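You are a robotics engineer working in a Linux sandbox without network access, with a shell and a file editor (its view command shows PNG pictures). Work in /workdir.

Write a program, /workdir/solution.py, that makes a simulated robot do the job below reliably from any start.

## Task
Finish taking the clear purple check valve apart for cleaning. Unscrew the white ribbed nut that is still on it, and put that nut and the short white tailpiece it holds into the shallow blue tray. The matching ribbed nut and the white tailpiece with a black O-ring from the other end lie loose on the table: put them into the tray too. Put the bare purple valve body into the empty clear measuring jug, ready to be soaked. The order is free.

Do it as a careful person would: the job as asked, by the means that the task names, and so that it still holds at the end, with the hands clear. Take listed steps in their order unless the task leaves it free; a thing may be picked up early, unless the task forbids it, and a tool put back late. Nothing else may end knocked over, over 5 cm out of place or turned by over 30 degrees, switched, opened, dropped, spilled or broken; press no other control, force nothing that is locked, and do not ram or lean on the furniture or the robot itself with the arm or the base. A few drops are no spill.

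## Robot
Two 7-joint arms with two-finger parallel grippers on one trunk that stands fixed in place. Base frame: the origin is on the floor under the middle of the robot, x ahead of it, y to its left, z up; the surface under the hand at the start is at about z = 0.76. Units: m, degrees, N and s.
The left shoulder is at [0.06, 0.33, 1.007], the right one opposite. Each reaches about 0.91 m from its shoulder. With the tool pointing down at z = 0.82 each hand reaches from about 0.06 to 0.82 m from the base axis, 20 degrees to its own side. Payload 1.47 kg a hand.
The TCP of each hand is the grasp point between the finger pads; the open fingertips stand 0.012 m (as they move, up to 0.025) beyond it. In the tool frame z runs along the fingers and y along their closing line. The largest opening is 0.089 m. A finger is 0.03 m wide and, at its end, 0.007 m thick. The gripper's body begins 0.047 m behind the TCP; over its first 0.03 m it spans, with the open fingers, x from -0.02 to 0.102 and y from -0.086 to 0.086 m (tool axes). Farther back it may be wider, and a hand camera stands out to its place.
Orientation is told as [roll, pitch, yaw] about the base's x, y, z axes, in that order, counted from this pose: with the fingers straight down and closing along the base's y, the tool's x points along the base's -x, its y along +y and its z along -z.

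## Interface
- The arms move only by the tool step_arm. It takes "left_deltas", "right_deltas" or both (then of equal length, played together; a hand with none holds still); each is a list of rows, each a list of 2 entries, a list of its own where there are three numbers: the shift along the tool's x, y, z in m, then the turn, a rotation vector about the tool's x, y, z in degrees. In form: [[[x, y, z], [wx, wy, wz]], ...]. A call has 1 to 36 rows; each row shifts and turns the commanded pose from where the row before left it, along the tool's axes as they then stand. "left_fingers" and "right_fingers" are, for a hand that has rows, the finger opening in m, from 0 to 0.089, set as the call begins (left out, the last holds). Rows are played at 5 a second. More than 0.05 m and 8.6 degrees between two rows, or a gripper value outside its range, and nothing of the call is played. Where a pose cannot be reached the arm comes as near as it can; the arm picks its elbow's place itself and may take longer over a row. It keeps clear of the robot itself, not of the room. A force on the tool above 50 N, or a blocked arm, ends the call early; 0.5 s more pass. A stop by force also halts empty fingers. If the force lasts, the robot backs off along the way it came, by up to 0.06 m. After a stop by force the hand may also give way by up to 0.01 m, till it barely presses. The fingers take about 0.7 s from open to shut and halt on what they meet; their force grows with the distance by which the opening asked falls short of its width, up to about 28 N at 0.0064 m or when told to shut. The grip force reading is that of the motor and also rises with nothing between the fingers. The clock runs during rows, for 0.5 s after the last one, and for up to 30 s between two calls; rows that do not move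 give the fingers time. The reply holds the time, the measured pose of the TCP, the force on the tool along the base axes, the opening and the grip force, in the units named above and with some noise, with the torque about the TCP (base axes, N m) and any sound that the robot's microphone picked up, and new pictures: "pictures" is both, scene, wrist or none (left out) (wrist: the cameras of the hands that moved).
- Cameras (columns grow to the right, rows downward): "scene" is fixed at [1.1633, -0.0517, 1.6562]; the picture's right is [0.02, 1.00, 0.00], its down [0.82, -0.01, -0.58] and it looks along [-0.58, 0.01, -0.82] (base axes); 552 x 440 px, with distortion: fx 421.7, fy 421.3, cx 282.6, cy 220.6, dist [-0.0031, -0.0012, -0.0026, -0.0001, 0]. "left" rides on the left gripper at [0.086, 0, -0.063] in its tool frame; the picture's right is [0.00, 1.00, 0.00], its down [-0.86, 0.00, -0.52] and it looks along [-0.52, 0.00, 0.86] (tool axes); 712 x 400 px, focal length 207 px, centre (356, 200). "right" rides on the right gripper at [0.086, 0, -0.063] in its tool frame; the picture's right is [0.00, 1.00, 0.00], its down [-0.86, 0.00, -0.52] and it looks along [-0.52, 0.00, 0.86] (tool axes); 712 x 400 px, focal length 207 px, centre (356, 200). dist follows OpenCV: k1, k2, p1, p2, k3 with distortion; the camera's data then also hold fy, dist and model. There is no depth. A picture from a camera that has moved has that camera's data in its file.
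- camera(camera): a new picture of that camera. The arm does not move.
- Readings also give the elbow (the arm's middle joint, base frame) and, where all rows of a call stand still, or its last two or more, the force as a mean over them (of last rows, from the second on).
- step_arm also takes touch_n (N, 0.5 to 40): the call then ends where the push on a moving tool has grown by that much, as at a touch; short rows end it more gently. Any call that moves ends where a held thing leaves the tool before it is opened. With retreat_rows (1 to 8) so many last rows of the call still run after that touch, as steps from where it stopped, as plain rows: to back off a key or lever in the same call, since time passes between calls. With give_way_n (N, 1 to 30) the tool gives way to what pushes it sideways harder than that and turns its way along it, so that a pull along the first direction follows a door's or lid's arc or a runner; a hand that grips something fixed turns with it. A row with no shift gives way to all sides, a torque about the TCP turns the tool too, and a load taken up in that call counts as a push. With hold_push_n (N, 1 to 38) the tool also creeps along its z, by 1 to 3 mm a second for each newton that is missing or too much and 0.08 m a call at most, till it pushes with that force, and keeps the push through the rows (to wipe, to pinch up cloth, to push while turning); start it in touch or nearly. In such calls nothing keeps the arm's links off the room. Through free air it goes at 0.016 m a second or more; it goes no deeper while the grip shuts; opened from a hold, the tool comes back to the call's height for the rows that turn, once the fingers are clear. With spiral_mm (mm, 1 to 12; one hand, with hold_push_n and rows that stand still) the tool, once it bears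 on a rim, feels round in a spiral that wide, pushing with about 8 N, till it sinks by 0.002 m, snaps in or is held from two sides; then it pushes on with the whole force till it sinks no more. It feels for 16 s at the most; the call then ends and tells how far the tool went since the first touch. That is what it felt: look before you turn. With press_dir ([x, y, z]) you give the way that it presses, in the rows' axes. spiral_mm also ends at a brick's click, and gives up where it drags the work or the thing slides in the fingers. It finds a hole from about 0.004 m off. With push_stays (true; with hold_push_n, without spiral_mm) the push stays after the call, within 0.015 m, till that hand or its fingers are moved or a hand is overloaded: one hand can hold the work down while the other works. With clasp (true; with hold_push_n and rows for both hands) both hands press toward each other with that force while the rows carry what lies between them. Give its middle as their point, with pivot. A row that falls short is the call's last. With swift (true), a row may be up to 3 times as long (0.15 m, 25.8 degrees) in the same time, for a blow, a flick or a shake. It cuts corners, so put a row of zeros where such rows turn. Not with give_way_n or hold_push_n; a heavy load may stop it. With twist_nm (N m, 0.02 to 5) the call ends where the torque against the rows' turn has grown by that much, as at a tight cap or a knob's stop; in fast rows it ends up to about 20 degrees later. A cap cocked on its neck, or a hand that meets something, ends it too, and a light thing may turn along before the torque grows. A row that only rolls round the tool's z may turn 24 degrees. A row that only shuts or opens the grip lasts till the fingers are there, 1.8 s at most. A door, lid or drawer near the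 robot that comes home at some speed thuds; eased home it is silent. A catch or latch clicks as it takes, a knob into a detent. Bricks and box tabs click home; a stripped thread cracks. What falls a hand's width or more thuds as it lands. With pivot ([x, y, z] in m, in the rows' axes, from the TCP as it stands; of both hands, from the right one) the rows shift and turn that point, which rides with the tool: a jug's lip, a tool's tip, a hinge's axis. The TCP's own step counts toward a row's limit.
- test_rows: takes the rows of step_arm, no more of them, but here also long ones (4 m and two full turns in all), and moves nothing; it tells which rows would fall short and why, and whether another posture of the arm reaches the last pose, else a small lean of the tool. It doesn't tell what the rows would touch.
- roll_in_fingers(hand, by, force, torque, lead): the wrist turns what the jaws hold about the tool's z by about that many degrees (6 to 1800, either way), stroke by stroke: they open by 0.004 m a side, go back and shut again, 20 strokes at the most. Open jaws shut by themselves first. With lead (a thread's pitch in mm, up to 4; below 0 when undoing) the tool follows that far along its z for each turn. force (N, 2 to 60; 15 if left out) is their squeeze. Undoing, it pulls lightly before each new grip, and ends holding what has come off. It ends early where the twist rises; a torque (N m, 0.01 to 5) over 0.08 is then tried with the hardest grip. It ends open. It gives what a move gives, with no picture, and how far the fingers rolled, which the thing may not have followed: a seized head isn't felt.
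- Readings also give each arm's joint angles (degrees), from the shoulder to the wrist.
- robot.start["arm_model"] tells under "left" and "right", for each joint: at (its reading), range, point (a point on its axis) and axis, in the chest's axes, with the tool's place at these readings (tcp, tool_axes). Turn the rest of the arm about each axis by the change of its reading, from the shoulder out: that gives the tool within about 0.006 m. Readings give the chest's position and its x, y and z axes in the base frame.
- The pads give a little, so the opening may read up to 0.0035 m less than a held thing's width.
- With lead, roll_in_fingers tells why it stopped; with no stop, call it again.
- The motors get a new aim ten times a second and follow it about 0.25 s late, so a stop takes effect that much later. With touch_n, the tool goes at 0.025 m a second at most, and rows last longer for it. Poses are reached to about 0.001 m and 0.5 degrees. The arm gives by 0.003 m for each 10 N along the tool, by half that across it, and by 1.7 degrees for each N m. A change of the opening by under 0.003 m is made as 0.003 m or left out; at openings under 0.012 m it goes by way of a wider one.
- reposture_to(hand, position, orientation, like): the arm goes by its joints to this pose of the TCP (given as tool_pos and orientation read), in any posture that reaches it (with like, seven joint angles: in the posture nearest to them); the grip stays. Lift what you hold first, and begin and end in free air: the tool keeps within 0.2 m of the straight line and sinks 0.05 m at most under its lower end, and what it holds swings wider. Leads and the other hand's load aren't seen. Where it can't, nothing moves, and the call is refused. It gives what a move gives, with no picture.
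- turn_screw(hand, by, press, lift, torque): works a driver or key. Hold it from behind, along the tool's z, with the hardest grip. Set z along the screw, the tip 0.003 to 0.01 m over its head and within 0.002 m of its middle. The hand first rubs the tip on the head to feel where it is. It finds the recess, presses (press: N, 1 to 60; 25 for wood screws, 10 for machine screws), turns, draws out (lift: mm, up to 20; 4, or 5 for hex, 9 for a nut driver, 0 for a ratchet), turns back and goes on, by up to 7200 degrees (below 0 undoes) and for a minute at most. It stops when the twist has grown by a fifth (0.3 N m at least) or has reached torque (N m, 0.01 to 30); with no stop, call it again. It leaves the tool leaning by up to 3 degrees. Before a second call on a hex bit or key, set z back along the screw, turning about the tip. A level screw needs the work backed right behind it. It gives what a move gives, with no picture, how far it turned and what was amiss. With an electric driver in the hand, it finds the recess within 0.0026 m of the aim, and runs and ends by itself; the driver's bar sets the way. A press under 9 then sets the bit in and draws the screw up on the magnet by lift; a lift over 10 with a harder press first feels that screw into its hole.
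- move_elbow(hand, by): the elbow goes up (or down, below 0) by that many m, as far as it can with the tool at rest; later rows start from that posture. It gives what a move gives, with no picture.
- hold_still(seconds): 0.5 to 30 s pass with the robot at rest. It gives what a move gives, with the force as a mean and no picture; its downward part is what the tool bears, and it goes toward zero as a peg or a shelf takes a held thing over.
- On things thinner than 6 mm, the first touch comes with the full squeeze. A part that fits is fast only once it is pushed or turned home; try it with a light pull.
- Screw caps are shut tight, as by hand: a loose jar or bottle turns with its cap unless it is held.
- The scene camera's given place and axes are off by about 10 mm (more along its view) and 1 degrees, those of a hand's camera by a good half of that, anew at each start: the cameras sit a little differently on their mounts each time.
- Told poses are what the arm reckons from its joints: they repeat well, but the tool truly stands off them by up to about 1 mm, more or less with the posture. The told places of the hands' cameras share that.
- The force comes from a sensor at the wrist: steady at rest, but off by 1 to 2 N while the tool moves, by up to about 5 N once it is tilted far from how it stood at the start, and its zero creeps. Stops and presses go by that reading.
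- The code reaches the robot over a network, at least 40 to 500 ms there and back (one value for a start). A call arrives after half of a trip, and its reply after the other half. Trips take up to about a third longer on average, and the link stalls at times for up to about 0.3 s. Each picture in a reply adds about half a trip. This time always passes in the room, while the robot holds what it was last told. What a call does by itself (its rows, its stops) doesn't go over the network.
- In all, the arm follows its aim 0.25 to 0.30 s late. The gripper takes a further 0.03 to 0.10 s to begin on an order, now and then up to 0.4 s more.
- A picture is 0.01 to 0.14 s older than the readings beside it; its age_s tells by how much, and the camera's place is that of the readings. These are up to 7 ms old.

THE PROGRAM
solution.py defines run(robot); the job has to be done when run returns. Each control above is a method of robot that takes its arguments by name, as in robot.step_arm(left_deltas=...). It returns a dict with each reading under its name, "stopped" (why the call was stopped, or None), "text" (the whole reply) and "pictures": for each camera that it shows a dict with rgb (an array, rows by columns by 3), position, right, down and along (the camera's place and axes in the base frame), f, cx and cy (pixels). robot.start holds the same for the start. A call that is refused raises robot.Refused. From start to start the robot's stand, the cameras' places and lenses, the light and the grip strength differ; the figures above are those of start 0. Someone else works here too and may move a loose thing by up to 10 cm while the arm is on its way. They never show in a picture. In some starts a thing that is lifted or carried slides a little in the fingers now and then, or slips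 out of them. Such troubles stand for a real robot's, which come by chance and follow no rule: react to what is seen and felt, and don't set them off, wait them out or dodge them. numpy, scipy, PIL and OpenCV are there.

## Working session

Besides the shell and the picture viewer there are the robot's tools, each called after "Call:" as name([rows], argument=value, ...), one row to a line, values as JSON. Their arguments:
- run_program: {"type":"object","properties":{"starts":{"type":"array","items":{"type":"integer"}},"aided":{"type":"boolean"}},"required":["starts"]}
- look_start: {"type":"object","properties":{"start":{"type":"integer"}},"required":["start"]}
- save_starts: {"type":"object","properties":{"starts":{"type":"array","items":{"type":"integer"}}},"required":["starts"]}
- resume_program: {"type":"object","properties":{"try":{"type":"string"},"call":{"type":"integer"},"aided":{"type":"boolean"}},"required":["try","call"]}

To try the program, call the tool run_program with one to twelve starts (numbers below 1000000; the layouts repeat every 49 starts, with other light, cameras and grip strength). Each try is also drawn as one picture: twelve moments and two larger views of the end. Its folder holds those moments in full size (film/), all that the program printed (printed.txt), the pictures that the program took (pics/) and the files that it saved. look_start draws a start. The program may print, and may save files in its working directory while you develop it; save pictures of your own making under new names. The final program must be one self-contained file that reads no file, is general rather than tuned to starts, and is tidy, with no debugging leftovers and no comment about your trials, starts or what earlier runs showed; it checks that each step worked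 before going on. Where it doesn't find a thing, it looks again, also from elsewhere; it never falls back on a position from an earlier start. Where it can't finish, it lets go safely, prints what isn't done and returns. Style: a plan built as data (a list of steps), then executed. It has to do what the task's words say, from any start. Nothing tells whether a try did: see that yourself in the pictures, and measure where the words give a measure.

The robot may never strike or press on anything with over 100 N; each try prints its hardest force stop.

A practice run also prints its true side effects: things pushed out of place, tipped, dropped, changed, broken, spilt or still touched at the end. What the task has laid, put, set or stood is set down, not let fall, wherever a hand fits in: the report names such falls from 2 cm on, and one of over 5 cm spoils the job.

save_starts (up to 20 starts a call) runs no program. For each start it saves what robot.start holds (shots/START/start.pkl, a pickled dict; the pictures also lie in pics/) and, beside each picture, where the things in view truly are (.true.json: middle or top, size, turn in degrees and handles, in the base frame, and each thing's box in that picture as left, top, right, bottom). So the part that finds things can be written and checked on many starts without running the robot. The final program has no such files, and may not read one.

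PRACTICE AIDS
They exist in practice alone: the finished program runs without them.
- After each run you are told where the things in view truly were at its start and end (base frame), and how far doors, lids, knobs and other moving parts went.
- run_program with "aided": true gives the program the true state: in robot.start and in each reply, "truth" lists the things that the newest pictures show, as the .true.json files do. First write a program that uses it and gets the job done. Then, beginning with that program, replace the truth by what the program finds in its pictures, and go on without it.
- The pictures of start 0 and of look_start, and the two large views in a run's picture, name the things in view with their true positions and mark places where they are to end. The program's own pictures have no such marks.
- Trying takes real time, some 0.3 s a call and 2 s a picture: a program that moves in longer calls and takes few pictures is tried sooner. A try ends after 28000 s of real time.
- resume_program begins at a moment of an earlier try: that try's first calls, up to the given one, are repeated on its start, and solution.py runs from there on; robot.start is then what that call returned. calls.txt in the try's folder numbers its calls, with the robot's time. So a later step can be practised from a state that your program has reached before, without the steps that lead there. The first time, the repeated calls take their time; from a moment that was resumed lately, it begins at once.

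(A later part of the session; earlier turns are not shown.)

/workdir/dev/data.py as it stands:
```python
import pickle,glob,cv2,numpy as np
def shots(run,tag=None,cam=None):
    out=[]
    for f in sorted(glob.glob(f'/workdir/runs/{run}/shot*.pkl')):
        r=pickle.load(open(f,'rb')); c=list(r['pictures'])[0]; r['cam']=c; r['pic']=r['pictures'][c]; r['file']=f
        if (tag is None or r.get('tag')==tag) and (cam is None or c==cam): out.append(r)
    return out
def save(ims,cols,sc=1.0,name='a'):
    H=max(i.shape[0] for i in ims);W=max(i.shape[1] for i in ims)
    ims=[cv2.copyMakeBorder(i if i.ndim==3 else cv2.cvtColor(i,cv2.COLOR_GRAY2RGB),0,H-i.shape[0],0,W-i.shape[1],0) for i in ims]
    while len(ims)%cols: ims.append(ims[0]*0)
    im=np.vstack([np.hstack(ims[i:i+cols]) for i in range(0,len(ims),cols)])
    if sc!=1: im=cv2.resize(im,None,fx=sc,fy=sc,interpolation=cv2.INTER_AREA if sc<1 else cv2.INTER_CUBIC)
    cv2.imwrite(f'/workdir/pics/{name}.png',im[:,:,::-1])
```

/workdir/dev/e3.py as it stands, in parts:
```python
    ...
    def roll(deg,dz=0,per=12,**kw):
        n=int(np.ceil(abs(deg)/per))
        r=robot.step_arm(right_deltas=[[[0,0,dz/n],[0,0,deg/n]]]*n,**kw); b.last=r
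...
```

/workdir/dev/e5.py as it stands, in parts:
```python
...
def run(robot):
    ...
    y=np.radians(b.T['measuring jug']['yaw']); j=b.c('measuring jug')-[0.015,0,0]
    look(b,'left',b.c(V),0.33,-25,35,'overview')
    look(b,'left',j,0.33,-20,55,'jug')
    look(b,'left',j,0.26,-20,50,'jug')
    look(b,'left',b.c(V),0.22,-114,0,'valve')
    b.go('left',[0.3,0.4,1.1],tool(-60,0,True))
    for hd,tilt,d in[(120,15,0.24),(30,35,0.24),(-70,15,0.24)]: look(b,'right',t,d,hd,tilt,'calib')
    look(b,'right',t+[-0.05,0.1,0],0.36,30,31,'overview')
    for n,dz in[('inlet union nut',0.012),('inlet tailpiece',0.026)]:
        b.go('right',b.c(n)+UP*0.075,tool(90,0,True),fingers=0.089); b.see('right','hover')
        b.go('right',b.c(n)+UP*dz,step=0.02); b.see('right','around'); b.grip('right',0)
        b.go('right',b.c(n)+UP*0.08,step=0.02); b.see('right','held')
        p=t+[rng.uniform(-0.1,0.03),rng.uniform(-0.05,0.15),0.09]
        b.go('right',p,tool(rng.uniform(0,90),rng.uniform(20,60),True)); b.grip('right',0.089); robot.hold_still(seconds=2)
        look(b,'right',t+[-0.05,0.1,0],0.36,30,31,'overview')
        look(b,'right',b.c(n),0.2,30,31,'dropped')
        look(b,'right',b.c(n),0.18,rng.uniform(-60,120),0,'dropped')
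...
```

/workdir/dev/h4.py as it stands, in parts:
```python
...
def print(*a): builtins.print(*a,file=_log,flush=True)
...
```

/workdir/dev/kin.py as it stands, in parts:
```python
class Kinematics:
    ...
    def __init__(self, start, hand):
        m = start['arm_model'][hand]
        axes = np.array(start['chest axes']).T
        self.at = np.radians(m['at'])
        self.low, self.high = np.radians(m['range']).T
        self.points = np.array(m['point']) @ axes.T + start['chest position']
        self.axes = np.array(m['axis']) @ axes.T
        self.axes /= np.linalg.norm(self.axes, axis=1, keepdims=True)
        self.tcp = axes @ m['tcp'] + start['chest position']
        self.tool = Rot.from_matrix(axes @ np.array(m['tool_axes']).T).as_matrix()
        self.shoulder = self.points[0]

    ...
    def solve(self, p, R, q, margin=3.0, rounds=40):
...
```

View /workdir/pics/a.png

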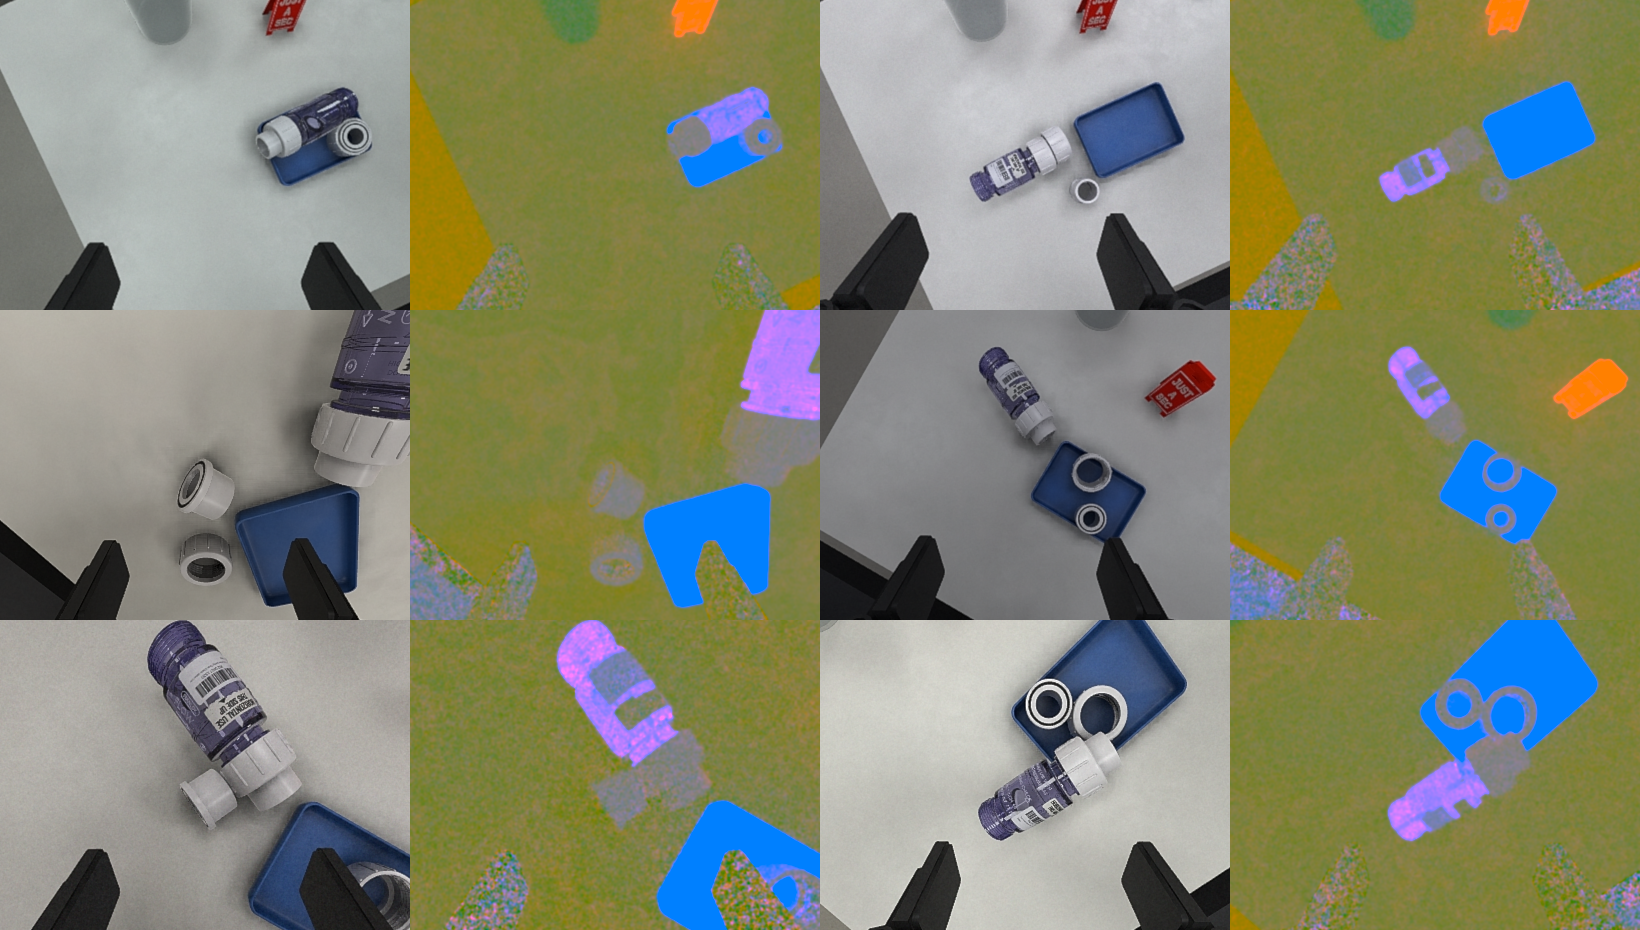

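```bash
cd /workdir/dev; cat > p1_basics.py <<'EOF'
"""Take the check valve apart: nuts and tailpieces into the tray, the body into the jug."""
from collections import namedtuple

import cv2
import numpy as np
from scipy import ndimage
from scipy.spatial.transform import Rotation as Rot

UP = np.array([0.0, 0.0, 1.0])
FLAT = np.array([1.0, 1.0, 0.0])
TABLE_Z = 0.76


# ---------------------------------------------------------------- geometry

def unit(v):
    return np.asarray(v, float) / max(np.linalg.norm(v), 1e-12)


def level(degrees):
    """The level unit vector with this heading."""
    return np.array([np.cos(np.radians(degrees)), np.sin(np.radians(degrees)), 0.0])


def heading_of(v):
    return float(np.degrees(np.arctan2(v[1], v[0])))


def spin(degrees):
    return Rot.from_euler('z', degrees, degrees=True).as_matrix()


def turn(rotvec):
    return cv2.Rodrigues(np.asarray(rotvec, float))[0]


def swing(a, b):
    """The smallest rotation vector that takes direction a to direction b."""
    normal = np.cross(a, b)
    if np.linalg.norm(normal) < 1e-9:
        return np.zeros(3) if a @ b > 0 else np.pi * unit(np.cross(a, [1.0, 0.1, 0.0]))
    return unit(normal) * np.arctan2(np.linalg.norm(normal), a @ b)


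def angle_between(a, b):
    return float(np.degrees(np.arccos(np.clip(unit(a) @ unit(b), -1, 1))))


def apart(a, b):
    """The level distance of two points."""
    return float(np.hypot(a[0] - b[0], a[1] - b[1]))


def at_height(p, z):
    return np.array([p[0], p[1], z])


def tool_axes(heading, tilt=0.0):
    """Tool axes with the camera's side toward heading, the fingers tilted that way from straight down."""
    z = level(heading) * np.sin(np.radians(tilt)) - UP * np.cos(np.radians(tilt))
    x = level(heading) * np.cos(np.radians(tilt)) + UP * np.sin(np.radians(tilt))
    return np.column_stack([x, np.cross(z, x), z])


def ramp(x, low, high):
    return np.clip((x - low) / (high - low), 0.0, 1.0)


EOF
cat > p2_shapes.py <<'EOF'
# ---------------------------------------------------------------- shapes

Section = namedtuple('Section', 'points material')
Bore = namedtuple('Bore', 'z radius facing')
Shape = namedtuple('Shape', 'name sections bores radius half_length')


def circle(z, radius, count=40):
    a = np.arange(count) * 2 * np.pi / count
    return np.column_stack([radius * np.cos(a), radius * np.sin(a), np.full(count, z)])


def rounded_box(z, half_x, half_y, corner):
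    a = np.radians(np.concatenate([np.linspace(0, 90, 6) + 90 * k for k in range(4)]))
    sx, sy = np.repeat([1, -1, -1, 1], 6), np.repeat([1, 1, -1, -1], 6)
    return np.column_stack([sx * (half_x - corner) + corner * np.cos(a),
                            sy * (half_y - corner) + corner * np.sin(a), np.full(24, z)])


def turned(material, *profile, shift=0.0, sign=1):
    """A convex solid of revolution about z, from (z, radius) pairs in millimetres."""
    return Section(np.vstack([circle(shift + sign * z / 1000, r / 1000) for z, r in profile]), material)


def nut_sections(shift=0.0):
    return [turned('white', (-14.5, 29.3), (11.5, 29.3), (14.5, 26.5), shift=shift)]


def tailpiece_sections(shift=0.0):
    return [turned('white', (-16, 24.4), (-10, 24.4), shift=shift),
            turned('white', (-10, 20.8), (16, 20.8), shift=shift)]


BODY_SECTIONS = [turned('purple', (-35, 26), (-32, 28.5), (32, 28.5), (35, 26)),
                 turned('purple', (-43, 21.5), (43, 21.5)),
                 turned('purple', (43, 25), (62, 25), (64, 23.5)),
                 turned('purple', (43, 25), (62, 25), (64, 23.5), sign=-1)]
NUT_SEAT, TAILPIECE_SEAT = 0.061, 0.080

NUT = Shape('nut', nut_sections(), [Bore(0.0145, 0.0215, 1), Bore(-0.0145, 0.0245, -1)], 0.0305, 0.0145)
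TAILPIECE = Shape('tailpiece', tailpiece_sections(),
                  [Bore(0.016, 0.0167, 1), Bore(-0.016, 0.0135, -1)], 0.0245, 0.016)
BODY = Shape('body', BODY_SECTIONS, [], 0.0305, 0.064)
VALVE = Shape('valve', BODY_SECTIONS + nut_sections(NUT_SEAT) + tailpiece_sections(TAILPIECE_SEAT),
              [Bore(0.096, 0.0167, 1)], 0.0305, 0.064)
TRAY = Shape('tray', [Section(np.vstack([rounded_box(0.0, 0.083, 0.058, 0.010),
                                         rounded_box(0.02, 0.085, 0.060, 0.012)]), 'blue')], [], 0.104, 0.0)
JUG = Shape('jug', [turned('clear', (0, 47), (145, 57))], [], 0.06, 0.0)


class Thing:
    """A shape at a place. Its z is the axis of round things; a nut's and a pipe's end point along it."""

    def __init__(self, shape, p, R, score=0.0):
        self.shape, self.p, self.R, self.score = shape, np.array(p, float), R, score

    @classmethod
    def along(cls, shape, p, axis):
        return cls(shape, p, turn(swing(UP, unit(axis))))

    @property
    def axis(self):
        return self.R[:, 2]

    @property
    def upright(self):
        return abs(self.axis[2]) > 0.7

    def place(self, points):
        return points @ self.R.T + self.p

    def points(self):
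        return self.place(np.vstack([s.points for s in self.shape.sections]))

    def shifted(self, step):
        """The thing moved by step[:3] and turned about its own origin by step[3:], in base axes."""
        return Thing(self.shape, self.p + step[:3], turn(step[3:]) @ self.R, self.score)


EOF
cat > p3_vision.py <<'EOF'
# ---------------------------------------------------------------- pictures

def chroma(rgb):
    """Log ratios red/green and blue/green, which shade does not change, and the green level."""
    smooth = cv2.GaussianBlur(rgb.astype(np.float32), (0, 0), 1.0)
    log = np.log(smooth + 8)
    return log[..., 0] - log[..., 1], log[..., 2] - log[..., 1], smooth[..., 1]


def table_tint(rgb):
    red, blue, green = chroma(rgb)
    bright = green > 0.75 * np.percentile(green, 85)
    return np.median(red[bright]), np.median(blue[bright])


class View:
    """A picture with its camera and, for each material, how much each pixel looks like it."""

    def __init__(self, picture, tint, mount):
        self.rgb = picture['rgb']
        self.focal, self.centre = picture['f'], np.array([picture['cx'], picture['cy']])
        self.told_p = np.array(picture['position'], float)
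        self.told_R = Rot.from_matrix(np.column_stack([picture[k] for k in ('right', 'down', 'along')])).as_matrix()
        self.remount(mount)
        red, blue, green = chroma(self.rgb)
        red, blue, light = red - tint[0], blue - tint[1], green / np.percentile(green, 85)
        lit = ramp(light, 0.15, 0.3)
        soft_red, soft_blue = (cv2.GaussianBlur(c, (0, 0), 0.8) for c in (red, blue))
        self.maps = {
            'blue': ramp(blue - red, 0.25, 0.55) * ramp(-red, 0.08, 0.2),
            'purple': ramp(blue, 0.07, 0.2) * ramp(red, -0.16, -0.06) * ramp(light, 0.08, 0.16),
            'white': ramp(soft_blue, 0.008, 0.03) * ramp(-blue, -0.2, -0.11) * ramp(soft_red - soft_blue * 0.0, -0.06, -0.02) * lit,
            'clear': ramp(-soft_red, 0.006, 0.028) * ramp(-blue, -0.1, -0.05) * lit,
            'red': ramp(red, 0.3, 0.5) * ramp(self.rgb[..., 0].astype(np.float32), 30, 60),
        }
        self.log_light = np.log(cv2.GaussianBlur(self.rgb[..., :2].astype(np.float32).mean(2), (0, 0), 0.6) + 60)
        self.light = light
        dark = ((light < 0.24) & (blue < 0.15)).astype(np.uint8)
        labels = cv2.connectedComponents(cv2.morphologyEx(dark, cv2.MORPH_OPEN, np.ones((7, 7))))[1]
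        fingers = np.isin(labels, labels[-1][labels[-1] > 0]).astype(np.uint8)
        self.open = 1 - cv2.dilate(fingers, np.ones((7, 7))).astype(np.float32)

    def remount(self, mount):
        """Set the camera's true place from the told one and the mount's error (shift, turn)."""
        self.p = self.told_p + self.told_R @ mount[:3]
        self.R = self.told_R @ turn(mount[3:])

    def project(self, points):
        local = (points - self.p) @ self.R
        return self.centre + self.focal * local[..., :2] / np.maximum(local[..., 2:], 0.005)

    def on_plane(self, pixels, z):
        """Where the pixels' rays meet the level plane z; far away for rays that miss it."""
        xy = (np.asarray(pixels, float) - self.centre) / self.focal
        rays = np.concatenate([xy, np.ones_like(xy[..., :1])], -1) @ self.R.T
        return self.p + rays * ((z - self.p[2]) / np.minimum(rays[..., 2:], -1e-3))

    def shows(self, point):
        return (point - self.p) @ self.R[:, 2] > 0.02 and sample(self.open, self.project(point[None]))[0] > 0.9


def sample(image, pixels):
    """Bilinear samples; zero outside the picture. A pixel's middle lies at half-integer coordinates."""
    flat = (pixels.reshape(-1, 2) - 0.5).astype(np.float32)
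    count = len(flat)
    flat = np.resize(flat, (-(-max(count, 1) // 256), 256, 2)) if count else np.zeros((1, 1, 2), np.float32)
    return cv2.remap(image, flat, None, cv2.INTER_LINEAR).ravel()[:count].reshape(pixels.shape[:-1])


# ---------------------------------------------------------------- fitting shapes to pictures

Edge = namedtuple('Edge', 'points normals kind')


def edges_of(thing, view, count=90):
    """The thing's outline and bores in the view, as points in its own axes with outward picture normals."""
    hulls = []
    for section in thing.shape.sections:
        pixels = view.project(thing.place(section.points))
        order = cv2.convexHull(pixels.astype(np.float32), returnPoints=False)[:, 0]
        corners = pixels[order]
        sides = np.roll(corners, -1, 0) - corners
        lengths = np.maximum(np.linalg.norm(sides, axis=1), 1e-6)
        hulls.append((section, order, corners, lengths, sides[:, ::-1] * [1, -1] / lengths[:, None]))
    spacing = max(1.5, max(h[3].sum() for h in hulls) / count)
    edges = []
    for section, order, corners, lengths, normals in hulls:
        ends = np.cumsum(lengths)
        stations = np.arange(spacing / 2, ends[-1], spacing)
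        side = np.searchsorted(ends, stations)
        share = (1 - (ends[side] - stations) / lengths[side])[:, None]
        points = section.points[order[side]] * (1 - share) + section.points[np.roll(order, -1)[side]] * share
        pixels = view.project(thing.place(points)) + normals[side] * 0.7
        keep = np.ones(len(points), bool)
        for other, _, other_corners, _, other_normals in hulls:
            if other is not section:
                keep &= (pixels @ other_normals.T - (other_corners * other_normals).sum(1)).max(1) > 0
        edges.append(Edge(points[keep], normals[side][keep], section.material))
    for bore in thing.shape.bores:
        face = thing.p + thing.axis * bore.z
        if bore.facing * thing.axis @ unit(view.p - face) > 0.3:
            points = circle(bore.z, bore.radius, count // 2)
            pixels = view.project(thing.place(points))
            normals = (np.roll(pixels, -1, 0) - np.roll(pixels, 1, 0))[:, ::-1] * [1, -1]
            normals /= np.maximum(np.linalg.norm(normals, axis=1, keepdims=True), 1e-6)
            normals *= np.sign(((pixels - pixels.mean(0)) * normals).sum(1))[:, None]
            edges.append(Edge(points, normals, 'bore'))
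    return [e for e in edges if len(e.points)]


def edge_strength(view, kind, pixels, normals):
    """How much the picture looks like this kind of edge at the pixels, from 0 to 1."""
    def across(image, offset):
        return sample(image, pixels + normals * offset)

    slope = across(view.log_light, 0.75) - across(view.log_light, -0.75)
    if kind == 'bore':
        strength = np.tanh(np.maximum(slope, 0) / 0.25) * ramp(across(view.light, 1.5), 0.35, 0.6)
    else:
        material = view.maps[kind]
        inside = (across(material, -1.5) + across(material, -3.0)) / 2
        outside = (across(material, 1.5) + across(material, 3.0)) / 2
        sharp = np.tanh(np.abs(slope) / (0.6 if kind in ('blue', 'purple') else 0.12))
        strength = np.maximum(inside - outside, 0) * (0.4 + 0.3 * sharp) + 0.3 * sharp * np.sqrt(inside)
    return strength


Match = namedtuple('Match', 'view points normals targets weights')


def match_edges(thing, view, reach):
    """For each point of the thing's edges, the best edge in the picture within reach pixels."""
    offsets = np.linspace(-reach, reach, 2 * min(int(2 * reach), 30) + 1)
    found = []
    for edge in edges_of(thing, view):
        pixels = view.project(thing.place(edge.points))
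        probes = pixels[:, None] + edge.normals[:, None] * offsets[:, None]
        strength = edge_strength(view, edge.kind, probes, edge.normals[:, None])
        best = (strength * (1 - 0.4 * (offsets / reach) ** 2)).argmax(1).clip(1, len(offsets) - 2)
        a, b, c = (strength[np.arange(len(best)), best + k] for k in (-1, 0, 1))
        between = np.clip((a - c) / np.minimum(2 * (a - 2 * b + c), -1e-6), -0.5, 0.5)
        targets = pixels + edge.normals * (offsets[best] + between * (offsets[1] - offsets[0]))[:, None]
        in_sight = np.minimum(sample(view.open, targets + 3 * edge.normals), sample(view.open, targets - 3 * edge.normals))
        found.append((edge.points, edge.normals, targets, ramp(b, 0.1, 0.6) * (in_sight > 0.9)))
    return Match(view, *(np.concatenate(x) for x in zip(*found)))


def misses(thing, match):
    return ((match.view.project(thing.place(match.points)) - match.targets) * match.normals).sum(1)


def robust_step(residuals, weights, scales, tolerance, pull=None):
    """One reweighted Gauss-Newton step; scales are the parameters' plausible sizes, pull their present offsets."""
    r = residuals(np.zeros(len(scales)))
    J = np.column_stack([(residuals(d) - r) * 1000 for d in np.diag(scales) / 1000])
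    x = np.zeros(len(scales))
    pull = x if pull is None else pull / scales
    for _ in range(4):
        w = weights / (1 + ((r + J @ x) / tolerance) ** 2) ** 2
        x = -np.linalg.solve(J.T @ (J * w[:, None]) + np.eye(len(x)), J.T @ (w * r) + pull)
    return x * scales


SLIDE = np.eye(6)[[0, 1]] * 0.01
SLIDE_AND_TURN = np.vstack([SLIDE, np.eye(6)[5] * 0.2])
ANY_WAY = np.diag([0.01, 0.01, 0.01, 0.2, 0.2, 0.2])


def fit(thing, views, freedoms, reaches=(8, 5, 3, 2)):
    """Move the thing along the freedoms (rows of shift and turn) till its edges lie on the pictures'."""
    for reach in reaches:
        matches = [match_edges(thing, view, reach) for view in views]
        step = robust_step(lambda x: np.concatenate([misses(thing.shifted(x @ freedoms), m) for m in matches]),
                           np.concatenate([m.weights for m in matches]), np.ones(len(freedoms)), reach * 0.6)
        thing = thing.shifted(step @ freedoms)
    thing.score = float(np.mean([support(thing, view) for view in views]))
    return thing


def support(thing, view):
    """The share of the thing's edges, where in sight, that the picture bears out."""
    total = seen = count = 0.0
    for edge in edges_of(thing, view):
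        pixels = view.project(thing.place(edge.points))
        probes = pixels[:, None] + edge.normals[:, None] * np.array([-0.8, 0, 0.8])[:, None]
        strength = edge_strength(view, edge.kind, probes, edge.normals[:, None]).max(1)
        in_sight = sample(view.open, pixels) > 0.9
        total, seen, count = total + (ramp(strength, 0.1, 0.6) * in_sight).sum(), seen + in_sight.sum(), count + len(pixels)
    return total / max(seen, 0.5 * count, 1)


def blobs(view, mask, z, smallest):
    """The mask's patches as points on the level plane z, with their area there, largest first."""
    count, labels = cv2.connectedComponents(mask.astype(np.uint8))
    found = []
    for label, box in enumerate(ndimage.find_objects(labels), 1):
        rows, columns = np.nonzero(labels[box] == label)
        if len(rows) < 25:
            continue
        points = view.on_plane(np.column_stack([columns + box[1].start, rows + box[0].start]) + 0.5, z)
        if np.linalg.norm(points - view.p, axis=1).max() > 1.1:
            continue
        area = (((points - view.p) @ view.R[:, 2]) ** 3).sum() / view.focal ** 2 / (view.p[2] - z)
        if area > smallest:
            found.append((area, points))
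    return sorted(found, key=lambda blob: -blob[0])


def find_tray(view):
    best = None
    mask = cv2.morphologyEx((view.maps['blue'] > 0.6).astype(np.uint8), cv2.MORPH_CLOSE, np.ones((3, 3)))
    for _, points in blobs(view, mask, TABLE_Z + 0.012, 0.003)[:3]:
        centre, size, angle = cv2.minAreaRect((points[:, :2] * 1000).astype(np.float32))
        for heading in (angle, angle + 90):
            guess = Thing(TRAY, at_height(np.array(centre) / 1000, TABLE_Z), spin(heading))
            tray = fit(guess, [view], SLIDE_AND_TURN, (14, 8, 5, 3))
            if best is None or tray.score > best.score:
                best = tray
    return best if best is not None and best.score > 0.3 else None


MOUNT_SPREAD = np.array([0.006] * 3 + [0.012] * 3)


def calibrate(views, tray):
    """The error of a hand camera's mount, from several views of the tray, and the tray's place."""
    mount = np.zeros(6)
    for reach in (20, 14, 9, 5, 3, 2, 2):
        for view in views:
            view.remount(mount)
        matches = [match_edges(tray, view, reach) for view in views]

        def residuals(x):
            for view in views:
                view.remount(mount + x[:6])
            return np.concatenate([misses(tray.shifted(x[6:] @ SLIDE_AND_TURN), m) for m in matches])

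        step = robust_step(residuals, np.concatenate([m.weights for m in matches]) * 0.5,
                           np.r_[MOUNT_SPREAD, np.ones(3)], reach * 0.6, np.r_[mount, np.zeros(3)])
        mount, tray = mount + step[:6], tray.shifted(step[6:] @ SLIDE_AND_TURN)
    for view in views:
        view.remount(mount)
    tray.score = min(support(tray, view) for view in views)
    return mount, tray


EOF
cat > vis.py <<'EOF'
import glob
exec(''.join(open(f'/workdir/dev/{n}.py').read() for n in ('p1_basics','p2_shapes','p3_vision')))
import os
if os.path.exists('/workdir/dev/p4_find.py'): exec(open('/workdir/dev/p4_find.py').read())
from data import *
np.set_printoptions(precision=2,suppress=True,linewidth=200)
def truth(r): return {t['name']:t for t in r['truth']}
def draw(view,things,sc=2,crop=True,pad=25):
    im=cv2.resize(view.rgb,None,fx=sc,fy=sc,interpolation=cv2.INTER_CUBIC); allp=[]
    for t in things:
        for e in edges_of(t,view):
            P=view.project(t.place(e.points)); allp.append(P)
            for p in P: cv2.circle(im,tuple(((p*sc-0.5)*16).astype(int).tolist()),8,(0,255,0) if e.kind!='bore' else (255,0,0),-1,shift=4)
    if crop and allp:
        P=np.vstack(allp); a=np.maximum((P.min(0)-pad)*sc,0).astype(int); b=np.maximum((P.max(0)+pad)*sc,a+10).astype(int); im=im[a[1]:b[1],a[0]:b[0]]
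    return im
EOF
cat > t1.py <<'EOF'
from vis import *
import time
M={};ims=[]
for i in (6,7,8,9,10,11,13,14):
    st=pickle.load(open(f'../runs/010_start{i}/start.pkl','rb'))
    for c in('left','right'):
        S=shots(f'010_start{i}','calib',c); tint=table_tint(st['pictures'][c]['rgb']); t2=table_tint(S[0]['pic']['rgb'])
        t0=time.time()
        tr=find_tray(View(st['pictures'][c],tint,np.zeros(6)))
        V=[View(r['pic'],t2,np.zeros(6)) for r in S]
        m,tray=calibrate(V,tr); M[i,c]=(m,t2)
        T=np.array(truth(S[0])['blue parts tray']['centre'])
        print(i,c,'dtint',(np.array(tint)-t2)*1000,'start',(tr.p-T)[:2]*1000,round(tr.score,2),'mount',m[:3]*1000,np.degrees(m[3:]),'err',(tray.p-T)[:2]*1000,round(heading_of(tray.R[:,0]),2),round(tray.score,2),'%.1fs'%(time.time()-t0))
        if i==8: ims+=[draw(v,[tray]) for v in V]
pickle.dump(M,open('mounts.pkl','wb')); save(ims,3)
EOF
python3 t1.py
```

```text
6 left dtint [ 0.29 -0.05] start [ 4.25 -2.77] 1.0 mount [-2.3  -3.14  7.9 ] [-0.07 -0.07  0.09] err [-1.01  0.5 ] 90.01 0.98 0.1s
6 right dtint [ 0.31 -0.41] start [ -1.74 -10.56] 0.93 mount [ 8.25  1.45 -3.96] [-0.26  0.27  0.03] err [-1.32  1.14] 90.26 0.98 0.1s
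7 left dtint [0.18 0.4 ] start [-15.2   -5.97] 0.97 mount [ 5.86  8.27 -0.48] [-0.53  0.36  0.01] err [-0.68  1.35] 89.66 0.97 0.1s
7 right dtint [-0.23  0.69] start [ 9.33 -2.02] 1.0 mount [ 1.09 -3.14 -7.07] [ 0.4  -0.12  0.02] err [-0.94  0.57] 89.88 0.98 0.1s
8 left dtint [ 0.39 -0.64] start [ 3.23 -2.6 ] 0.99 mount [-2.47  1.17  6.32] [0.04 0.03 0.02] err [0.36 0.53] 90.61 0.97 0.1s
8 right dtint [-0.53  0.32] start [-2.68 -1.87] 0.97 mount [ 1.44 -1.85 -6.65] [-0.46 -0.21  0.08] err [-0.01 -0.14] 90.42 0.99 0.1s
9 left dtint [0.36 0.1 ] start [-8.57  2.28] 1.0 mount [-3.66  0.86  2.91] [-0.5   0.36  0.14] err [-0.99  0.45] 89.92 0.98 0.1s
9 right dtint [-0.08  0.29] start [-1.2  -0.91] 1.0 mount [ 3.51 -1.86 -9.  ] [-0.44 -0.28 -0.09] err [-1.62 -0.49] 89.6 0.97 0.1s
10 left dtint [ 0.43 -0.1 ] start [-12.56  -1.45] 1.0 mount [-0.85  8.87  8.18] [-0.36  0.02  0.49] err [-1.31  0.41] 89.54 0.98 0.1s
10 right dtint [-0.17  0.25] start [-1.17  5.88] 0.95 mount [-0.42  0.63 -8.4 ] [-0.28 -0.53  0.01] err [-0.9   0.69] 89.93 0.98 0.1s
11 left dtint [ 0.4  -0.13] start [-6.49  4.37] 0.95 mount [-2.23  6.06 -2.91] [-0.08  0.05 -0.08] err [-0.09  0.18] 89.58 0.98 0.1s
11 right dtint [-0.34  0.96] start [-7.38  2.81] 1.0 mount [ 0.18  2.   10.5 ] [-0.42 -0.39  0.15] err [-0.98 -0.57] 90.08 0.96 0.1s
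13 left dtint [ 0.9  -0.28] start [-6.62  4.4 ] 0.9 mount [ 0.25  6.24 -4.9 ] [-0.28 -0.14 -0.09] err [ 0.1  -0.44] 90.25 0.98 0.1s
13 right dtint [-0.45 -0.03] start [6.83 7.52] 1.0 mount [-3.7  -5.44  2.23] [-0.27 -0.31 -0.05] err [ 0.2  -1.18] 90.22 0.98 0.1s
14 left dtint [ 0.61 -0.85] start [-4.87 13.01] 1.0 mount [-8.17  2.36 -3.75] [-0.36 -0.19  0.03] err [-0.05 -0.45] 89.95 0.99 0.1s
14 right dtint [-0.51  0.21] start [-8.22  5.55] 1.0 mount [-0.35  1.54 12.86] [-0.76 -0.47 -0.19] err [ 0.16 -0.92] 89.39 0.99 0.1s
```

View /workdir/pics/a.png

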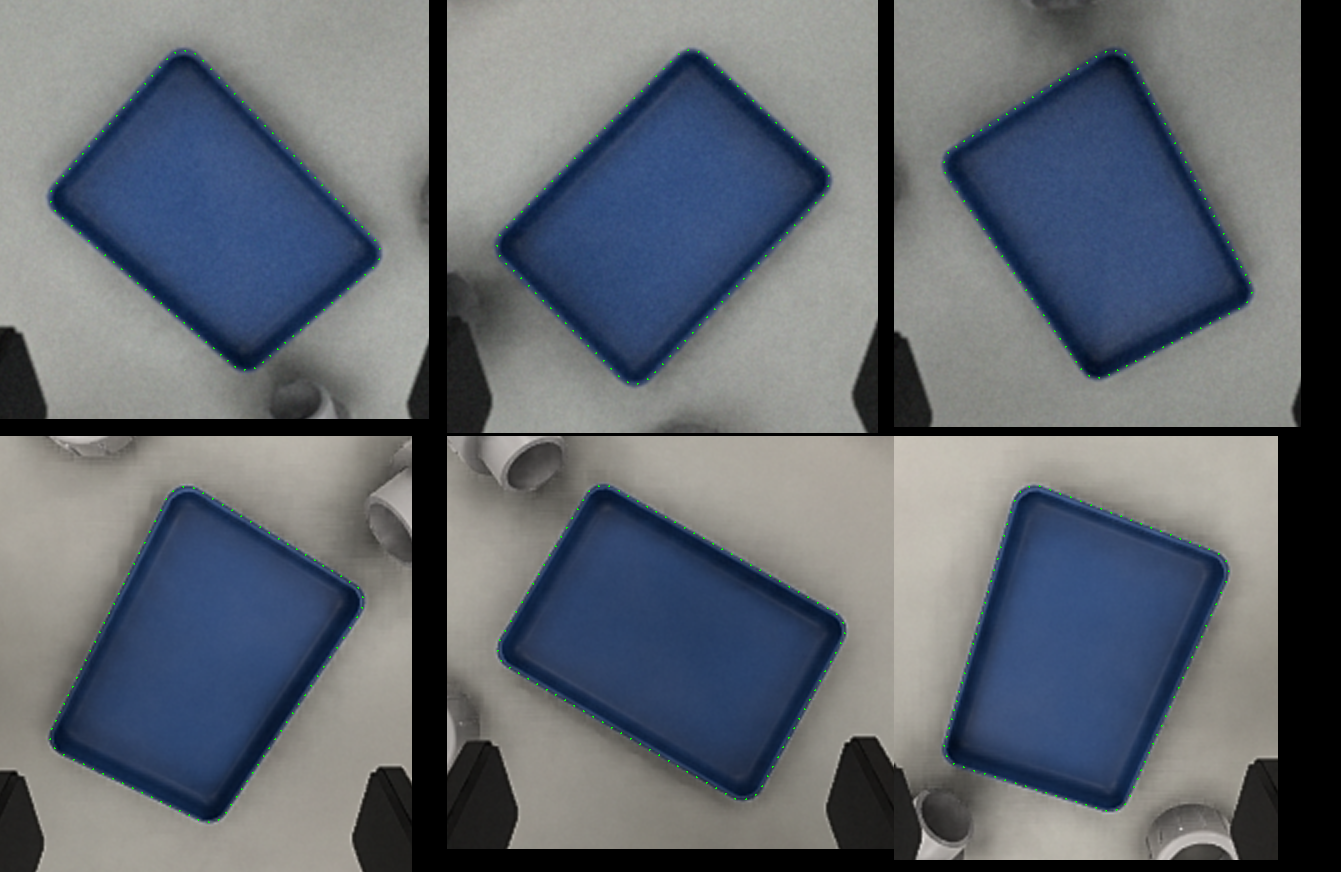

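```bash
cd /workdir; ls; ls dev; cat dev/p1_basics.py dev/p2_shapes.py
```

```text
dev
pics
runs
shots
solution.py
start0
base.py
data.py
e1.py
e2.py
e3.py
e4.py
e5.py
h4.py
k1.py
k2.py
kin.py
lib.py
mont.py
mounts.pkl
ortho.py
p1_basics.py
p2_shapes.py
p3_vision.py
t1.py
vis.py
"""Take the check valve apart: nuts and tailpieces into the tray, the body into the jug."""
from collections import namedtuple

import cv2
import numpy as np
from scipy import ndimage
from scipy.spatial.transform import Rotation as Rot

UP = np.array([0.0, 0.0, 1.0])
FLAT = np.array([1.0, 1.0, 0.0])
TABLE_Z = 0.76


# ---------------------------------------------------------------- geometry

def unit(v):
    return np.asarray(v, float) / max(np.linalg.norm(v), 1e-12)


def level(degrees):
    """The level unit vector with this heading."""
    return np.array([np.cos(np.radians(degrees)), np.sin(np.radians(degrees)), 0.0])


def heading_of(v):
    return float(np.degrees(np.arctan2(v[1], v[0])))


def spin(degrees):
    return Rot.from_euler('z', degrees, degrees=True).as_matrix()


def turn(rotvec):
    return cv2.Rodrigues(np.asarray(rotvec, float))[0]


def swing(a, b):
    """The smallest rotation vector that takes direction a to direction b."""
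    normal = np.cross(a, b)
    if np.linalg.norm(normal) < 1e-9:
        return np.zeros(3) if a @ b > 0 else np.pi * unit(np.cross(a, [1.0, 0.1, 0.0]))
    return unit(normal) * np.arctan2(np.linalg.norm(normal), a @ b)


def angle_between(a, b):
    return float(np.degrees(np.arccos(np.clip(unit(a) @ unit(b), -1, 1))))


def apart(a, b):
    """The level distance of two points."""
    return float(np.hypot(a[0] - b[0], a[1] - b[1]))


def at_height(p, z):
    return np.array([p[0], p[1], z])


def tool_axes(heading, tilt=0.0):
    """Tool axes with the camera's side toward heading, the fingers tilted that way from straight down."""
    z = level(heading) * np.sin(np.radians(tilt)) - UP * np.cos(np.radians(tilt))
    x = level(heading) * np.cos(np.radians(tilt)) + UP * np.sin(np.radians(tilt))
    return np.column_stack([x, np.cross(z, x), z])


def ramp(x, low, high):
    return np.clip((x - low) / (high - low), 0.0, 1.0)


# ---------------------------------------------------------------- shapes

Section = namedtuple('Section', 'points material')
Bore = namedtuple('Bore', 'z radius facing')
Shape = namedtuple('Shape', 'name sections bores radius half_length')


def circle(z, radius, count=40):
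    a = np.arange(count) * 2 * np.pi / count
    return np.column_stack([radius * np.cos(a), radius * np.sin(a), np.full(count, z)])


def rounded_box(z, half_x, half_y, corner):
    a = np.radians(np.concatenate([np.linspace(0, 90, 6) + 90 * k for k in range(4)]))
    sx, sy = np.repeat([1, -1, -1, 1], 6), np.repeat([1, 1, -1, -1], 6)
    return np.column_stack([sx * (half_x - corner) + corner * np.cos(a),
                            sy * (half_y - corner) + corner * np.sin(a), np.full(24, z)])


def turned(material, *profile, shift=0.0, sign=1):
    """A convex solid of revolution about z, from (z, radius) pairs in millimetres."""
    return Section(np.vstack([circle(shift + sign * z / 1000, r / 1000) for z, r in profile]), material)


def nut_sections(shift=0.0):
    return [turned('white', (-14.5, 29.3), (11.5, 29.3), (14.5, 26.5), shift=shift)]


def tailpiece_sections(shift=0.0):
    return [turned('white', (-16, 24.4), (-10, 24.4), shift=shift),
            turned('white', (-10, 20.8), (16, 20.8), shift=shift)]


BODY_SECTIONS = [turned('purple', (-35, 26), (-32, 28.5), (32, 28.5), (35, 26)),
                 turned('purple', (-43, 21.5), (43, 21.5)),
                 turned('purple', (43, 25), (62, 25), (64, 23.5)),
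                 turned('purple', (43, 25), (62, 25), (64, 23.5), sign=-1)]
NUT_SEAT, TAILPIECE_SEAT = 0.061, 0.080

NUT = Shape('nut', nut_sections(), [Bore(0.0145, 0.0215, 1), Bore(-0.0145, 0.0245, -1)], 0.0305, 0.0145)
TAILPIECE = Shape('tailpiece', tailpiece_sections(),
                  [Bore(0.016, 0.0167, 1), Bore(-0.016, 0.0135, -1)], 0.0245, 0.016)
BODY = Shape('body', BODY_SECTIONS, [], 0.0305, 0.064)
VALVE = Shape('valve', BODY_SECTIONS + nut_sections(NUT_SEAT) + tailpiece_sections(TAILPIECE_SEAT),
              [Bore(0.096, 0.0167, 1)], 0.0305, 0.064)
TRAY = Shape('tray', [Section(np.vstack([rounded_box(0.0, 0.083, 0.058, 0.010),
                                         rounded_box(0.02, 0.085, 0.060, 0.012)]), 'blue')], [], 0.104, 0.0)
JUG = Shape('jug', [turned('clear', (0, 47), (145, 57))], [], 0.06, 0.0)


class Thing:
    """A shape at a place. Its z is the axis of round things; a nut's and a pipe's end point along it."""

    def __init__(self, shape, p, R, score=0.0):
        self.shape, self.p, self.R, self.score = shape, np.array(p, float), R, score

    @classmethod
    def along(cls, shape, p, axis):
        return cls(shape, p, turn(swing(UP, unit(axis))))

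    @property
    def axis(self):
        return self.R[:, 2]

    @property
    def upright(self):
        return abs(self.axis[2]) > 0.7

    def place(self, points):
        return points @ self.R.T + self.p

    def points(self):
        return self.place(np.vstack([s.points for s in self.shape.sections]))

    def shifted(self, step):
        """The thing moved by step[:3] and turned about its own origin by step[3:], in base axes."""
        return Thing(self.shape, self.p + step[:3], turn(step[3:]) @ self.R, self.score)
```

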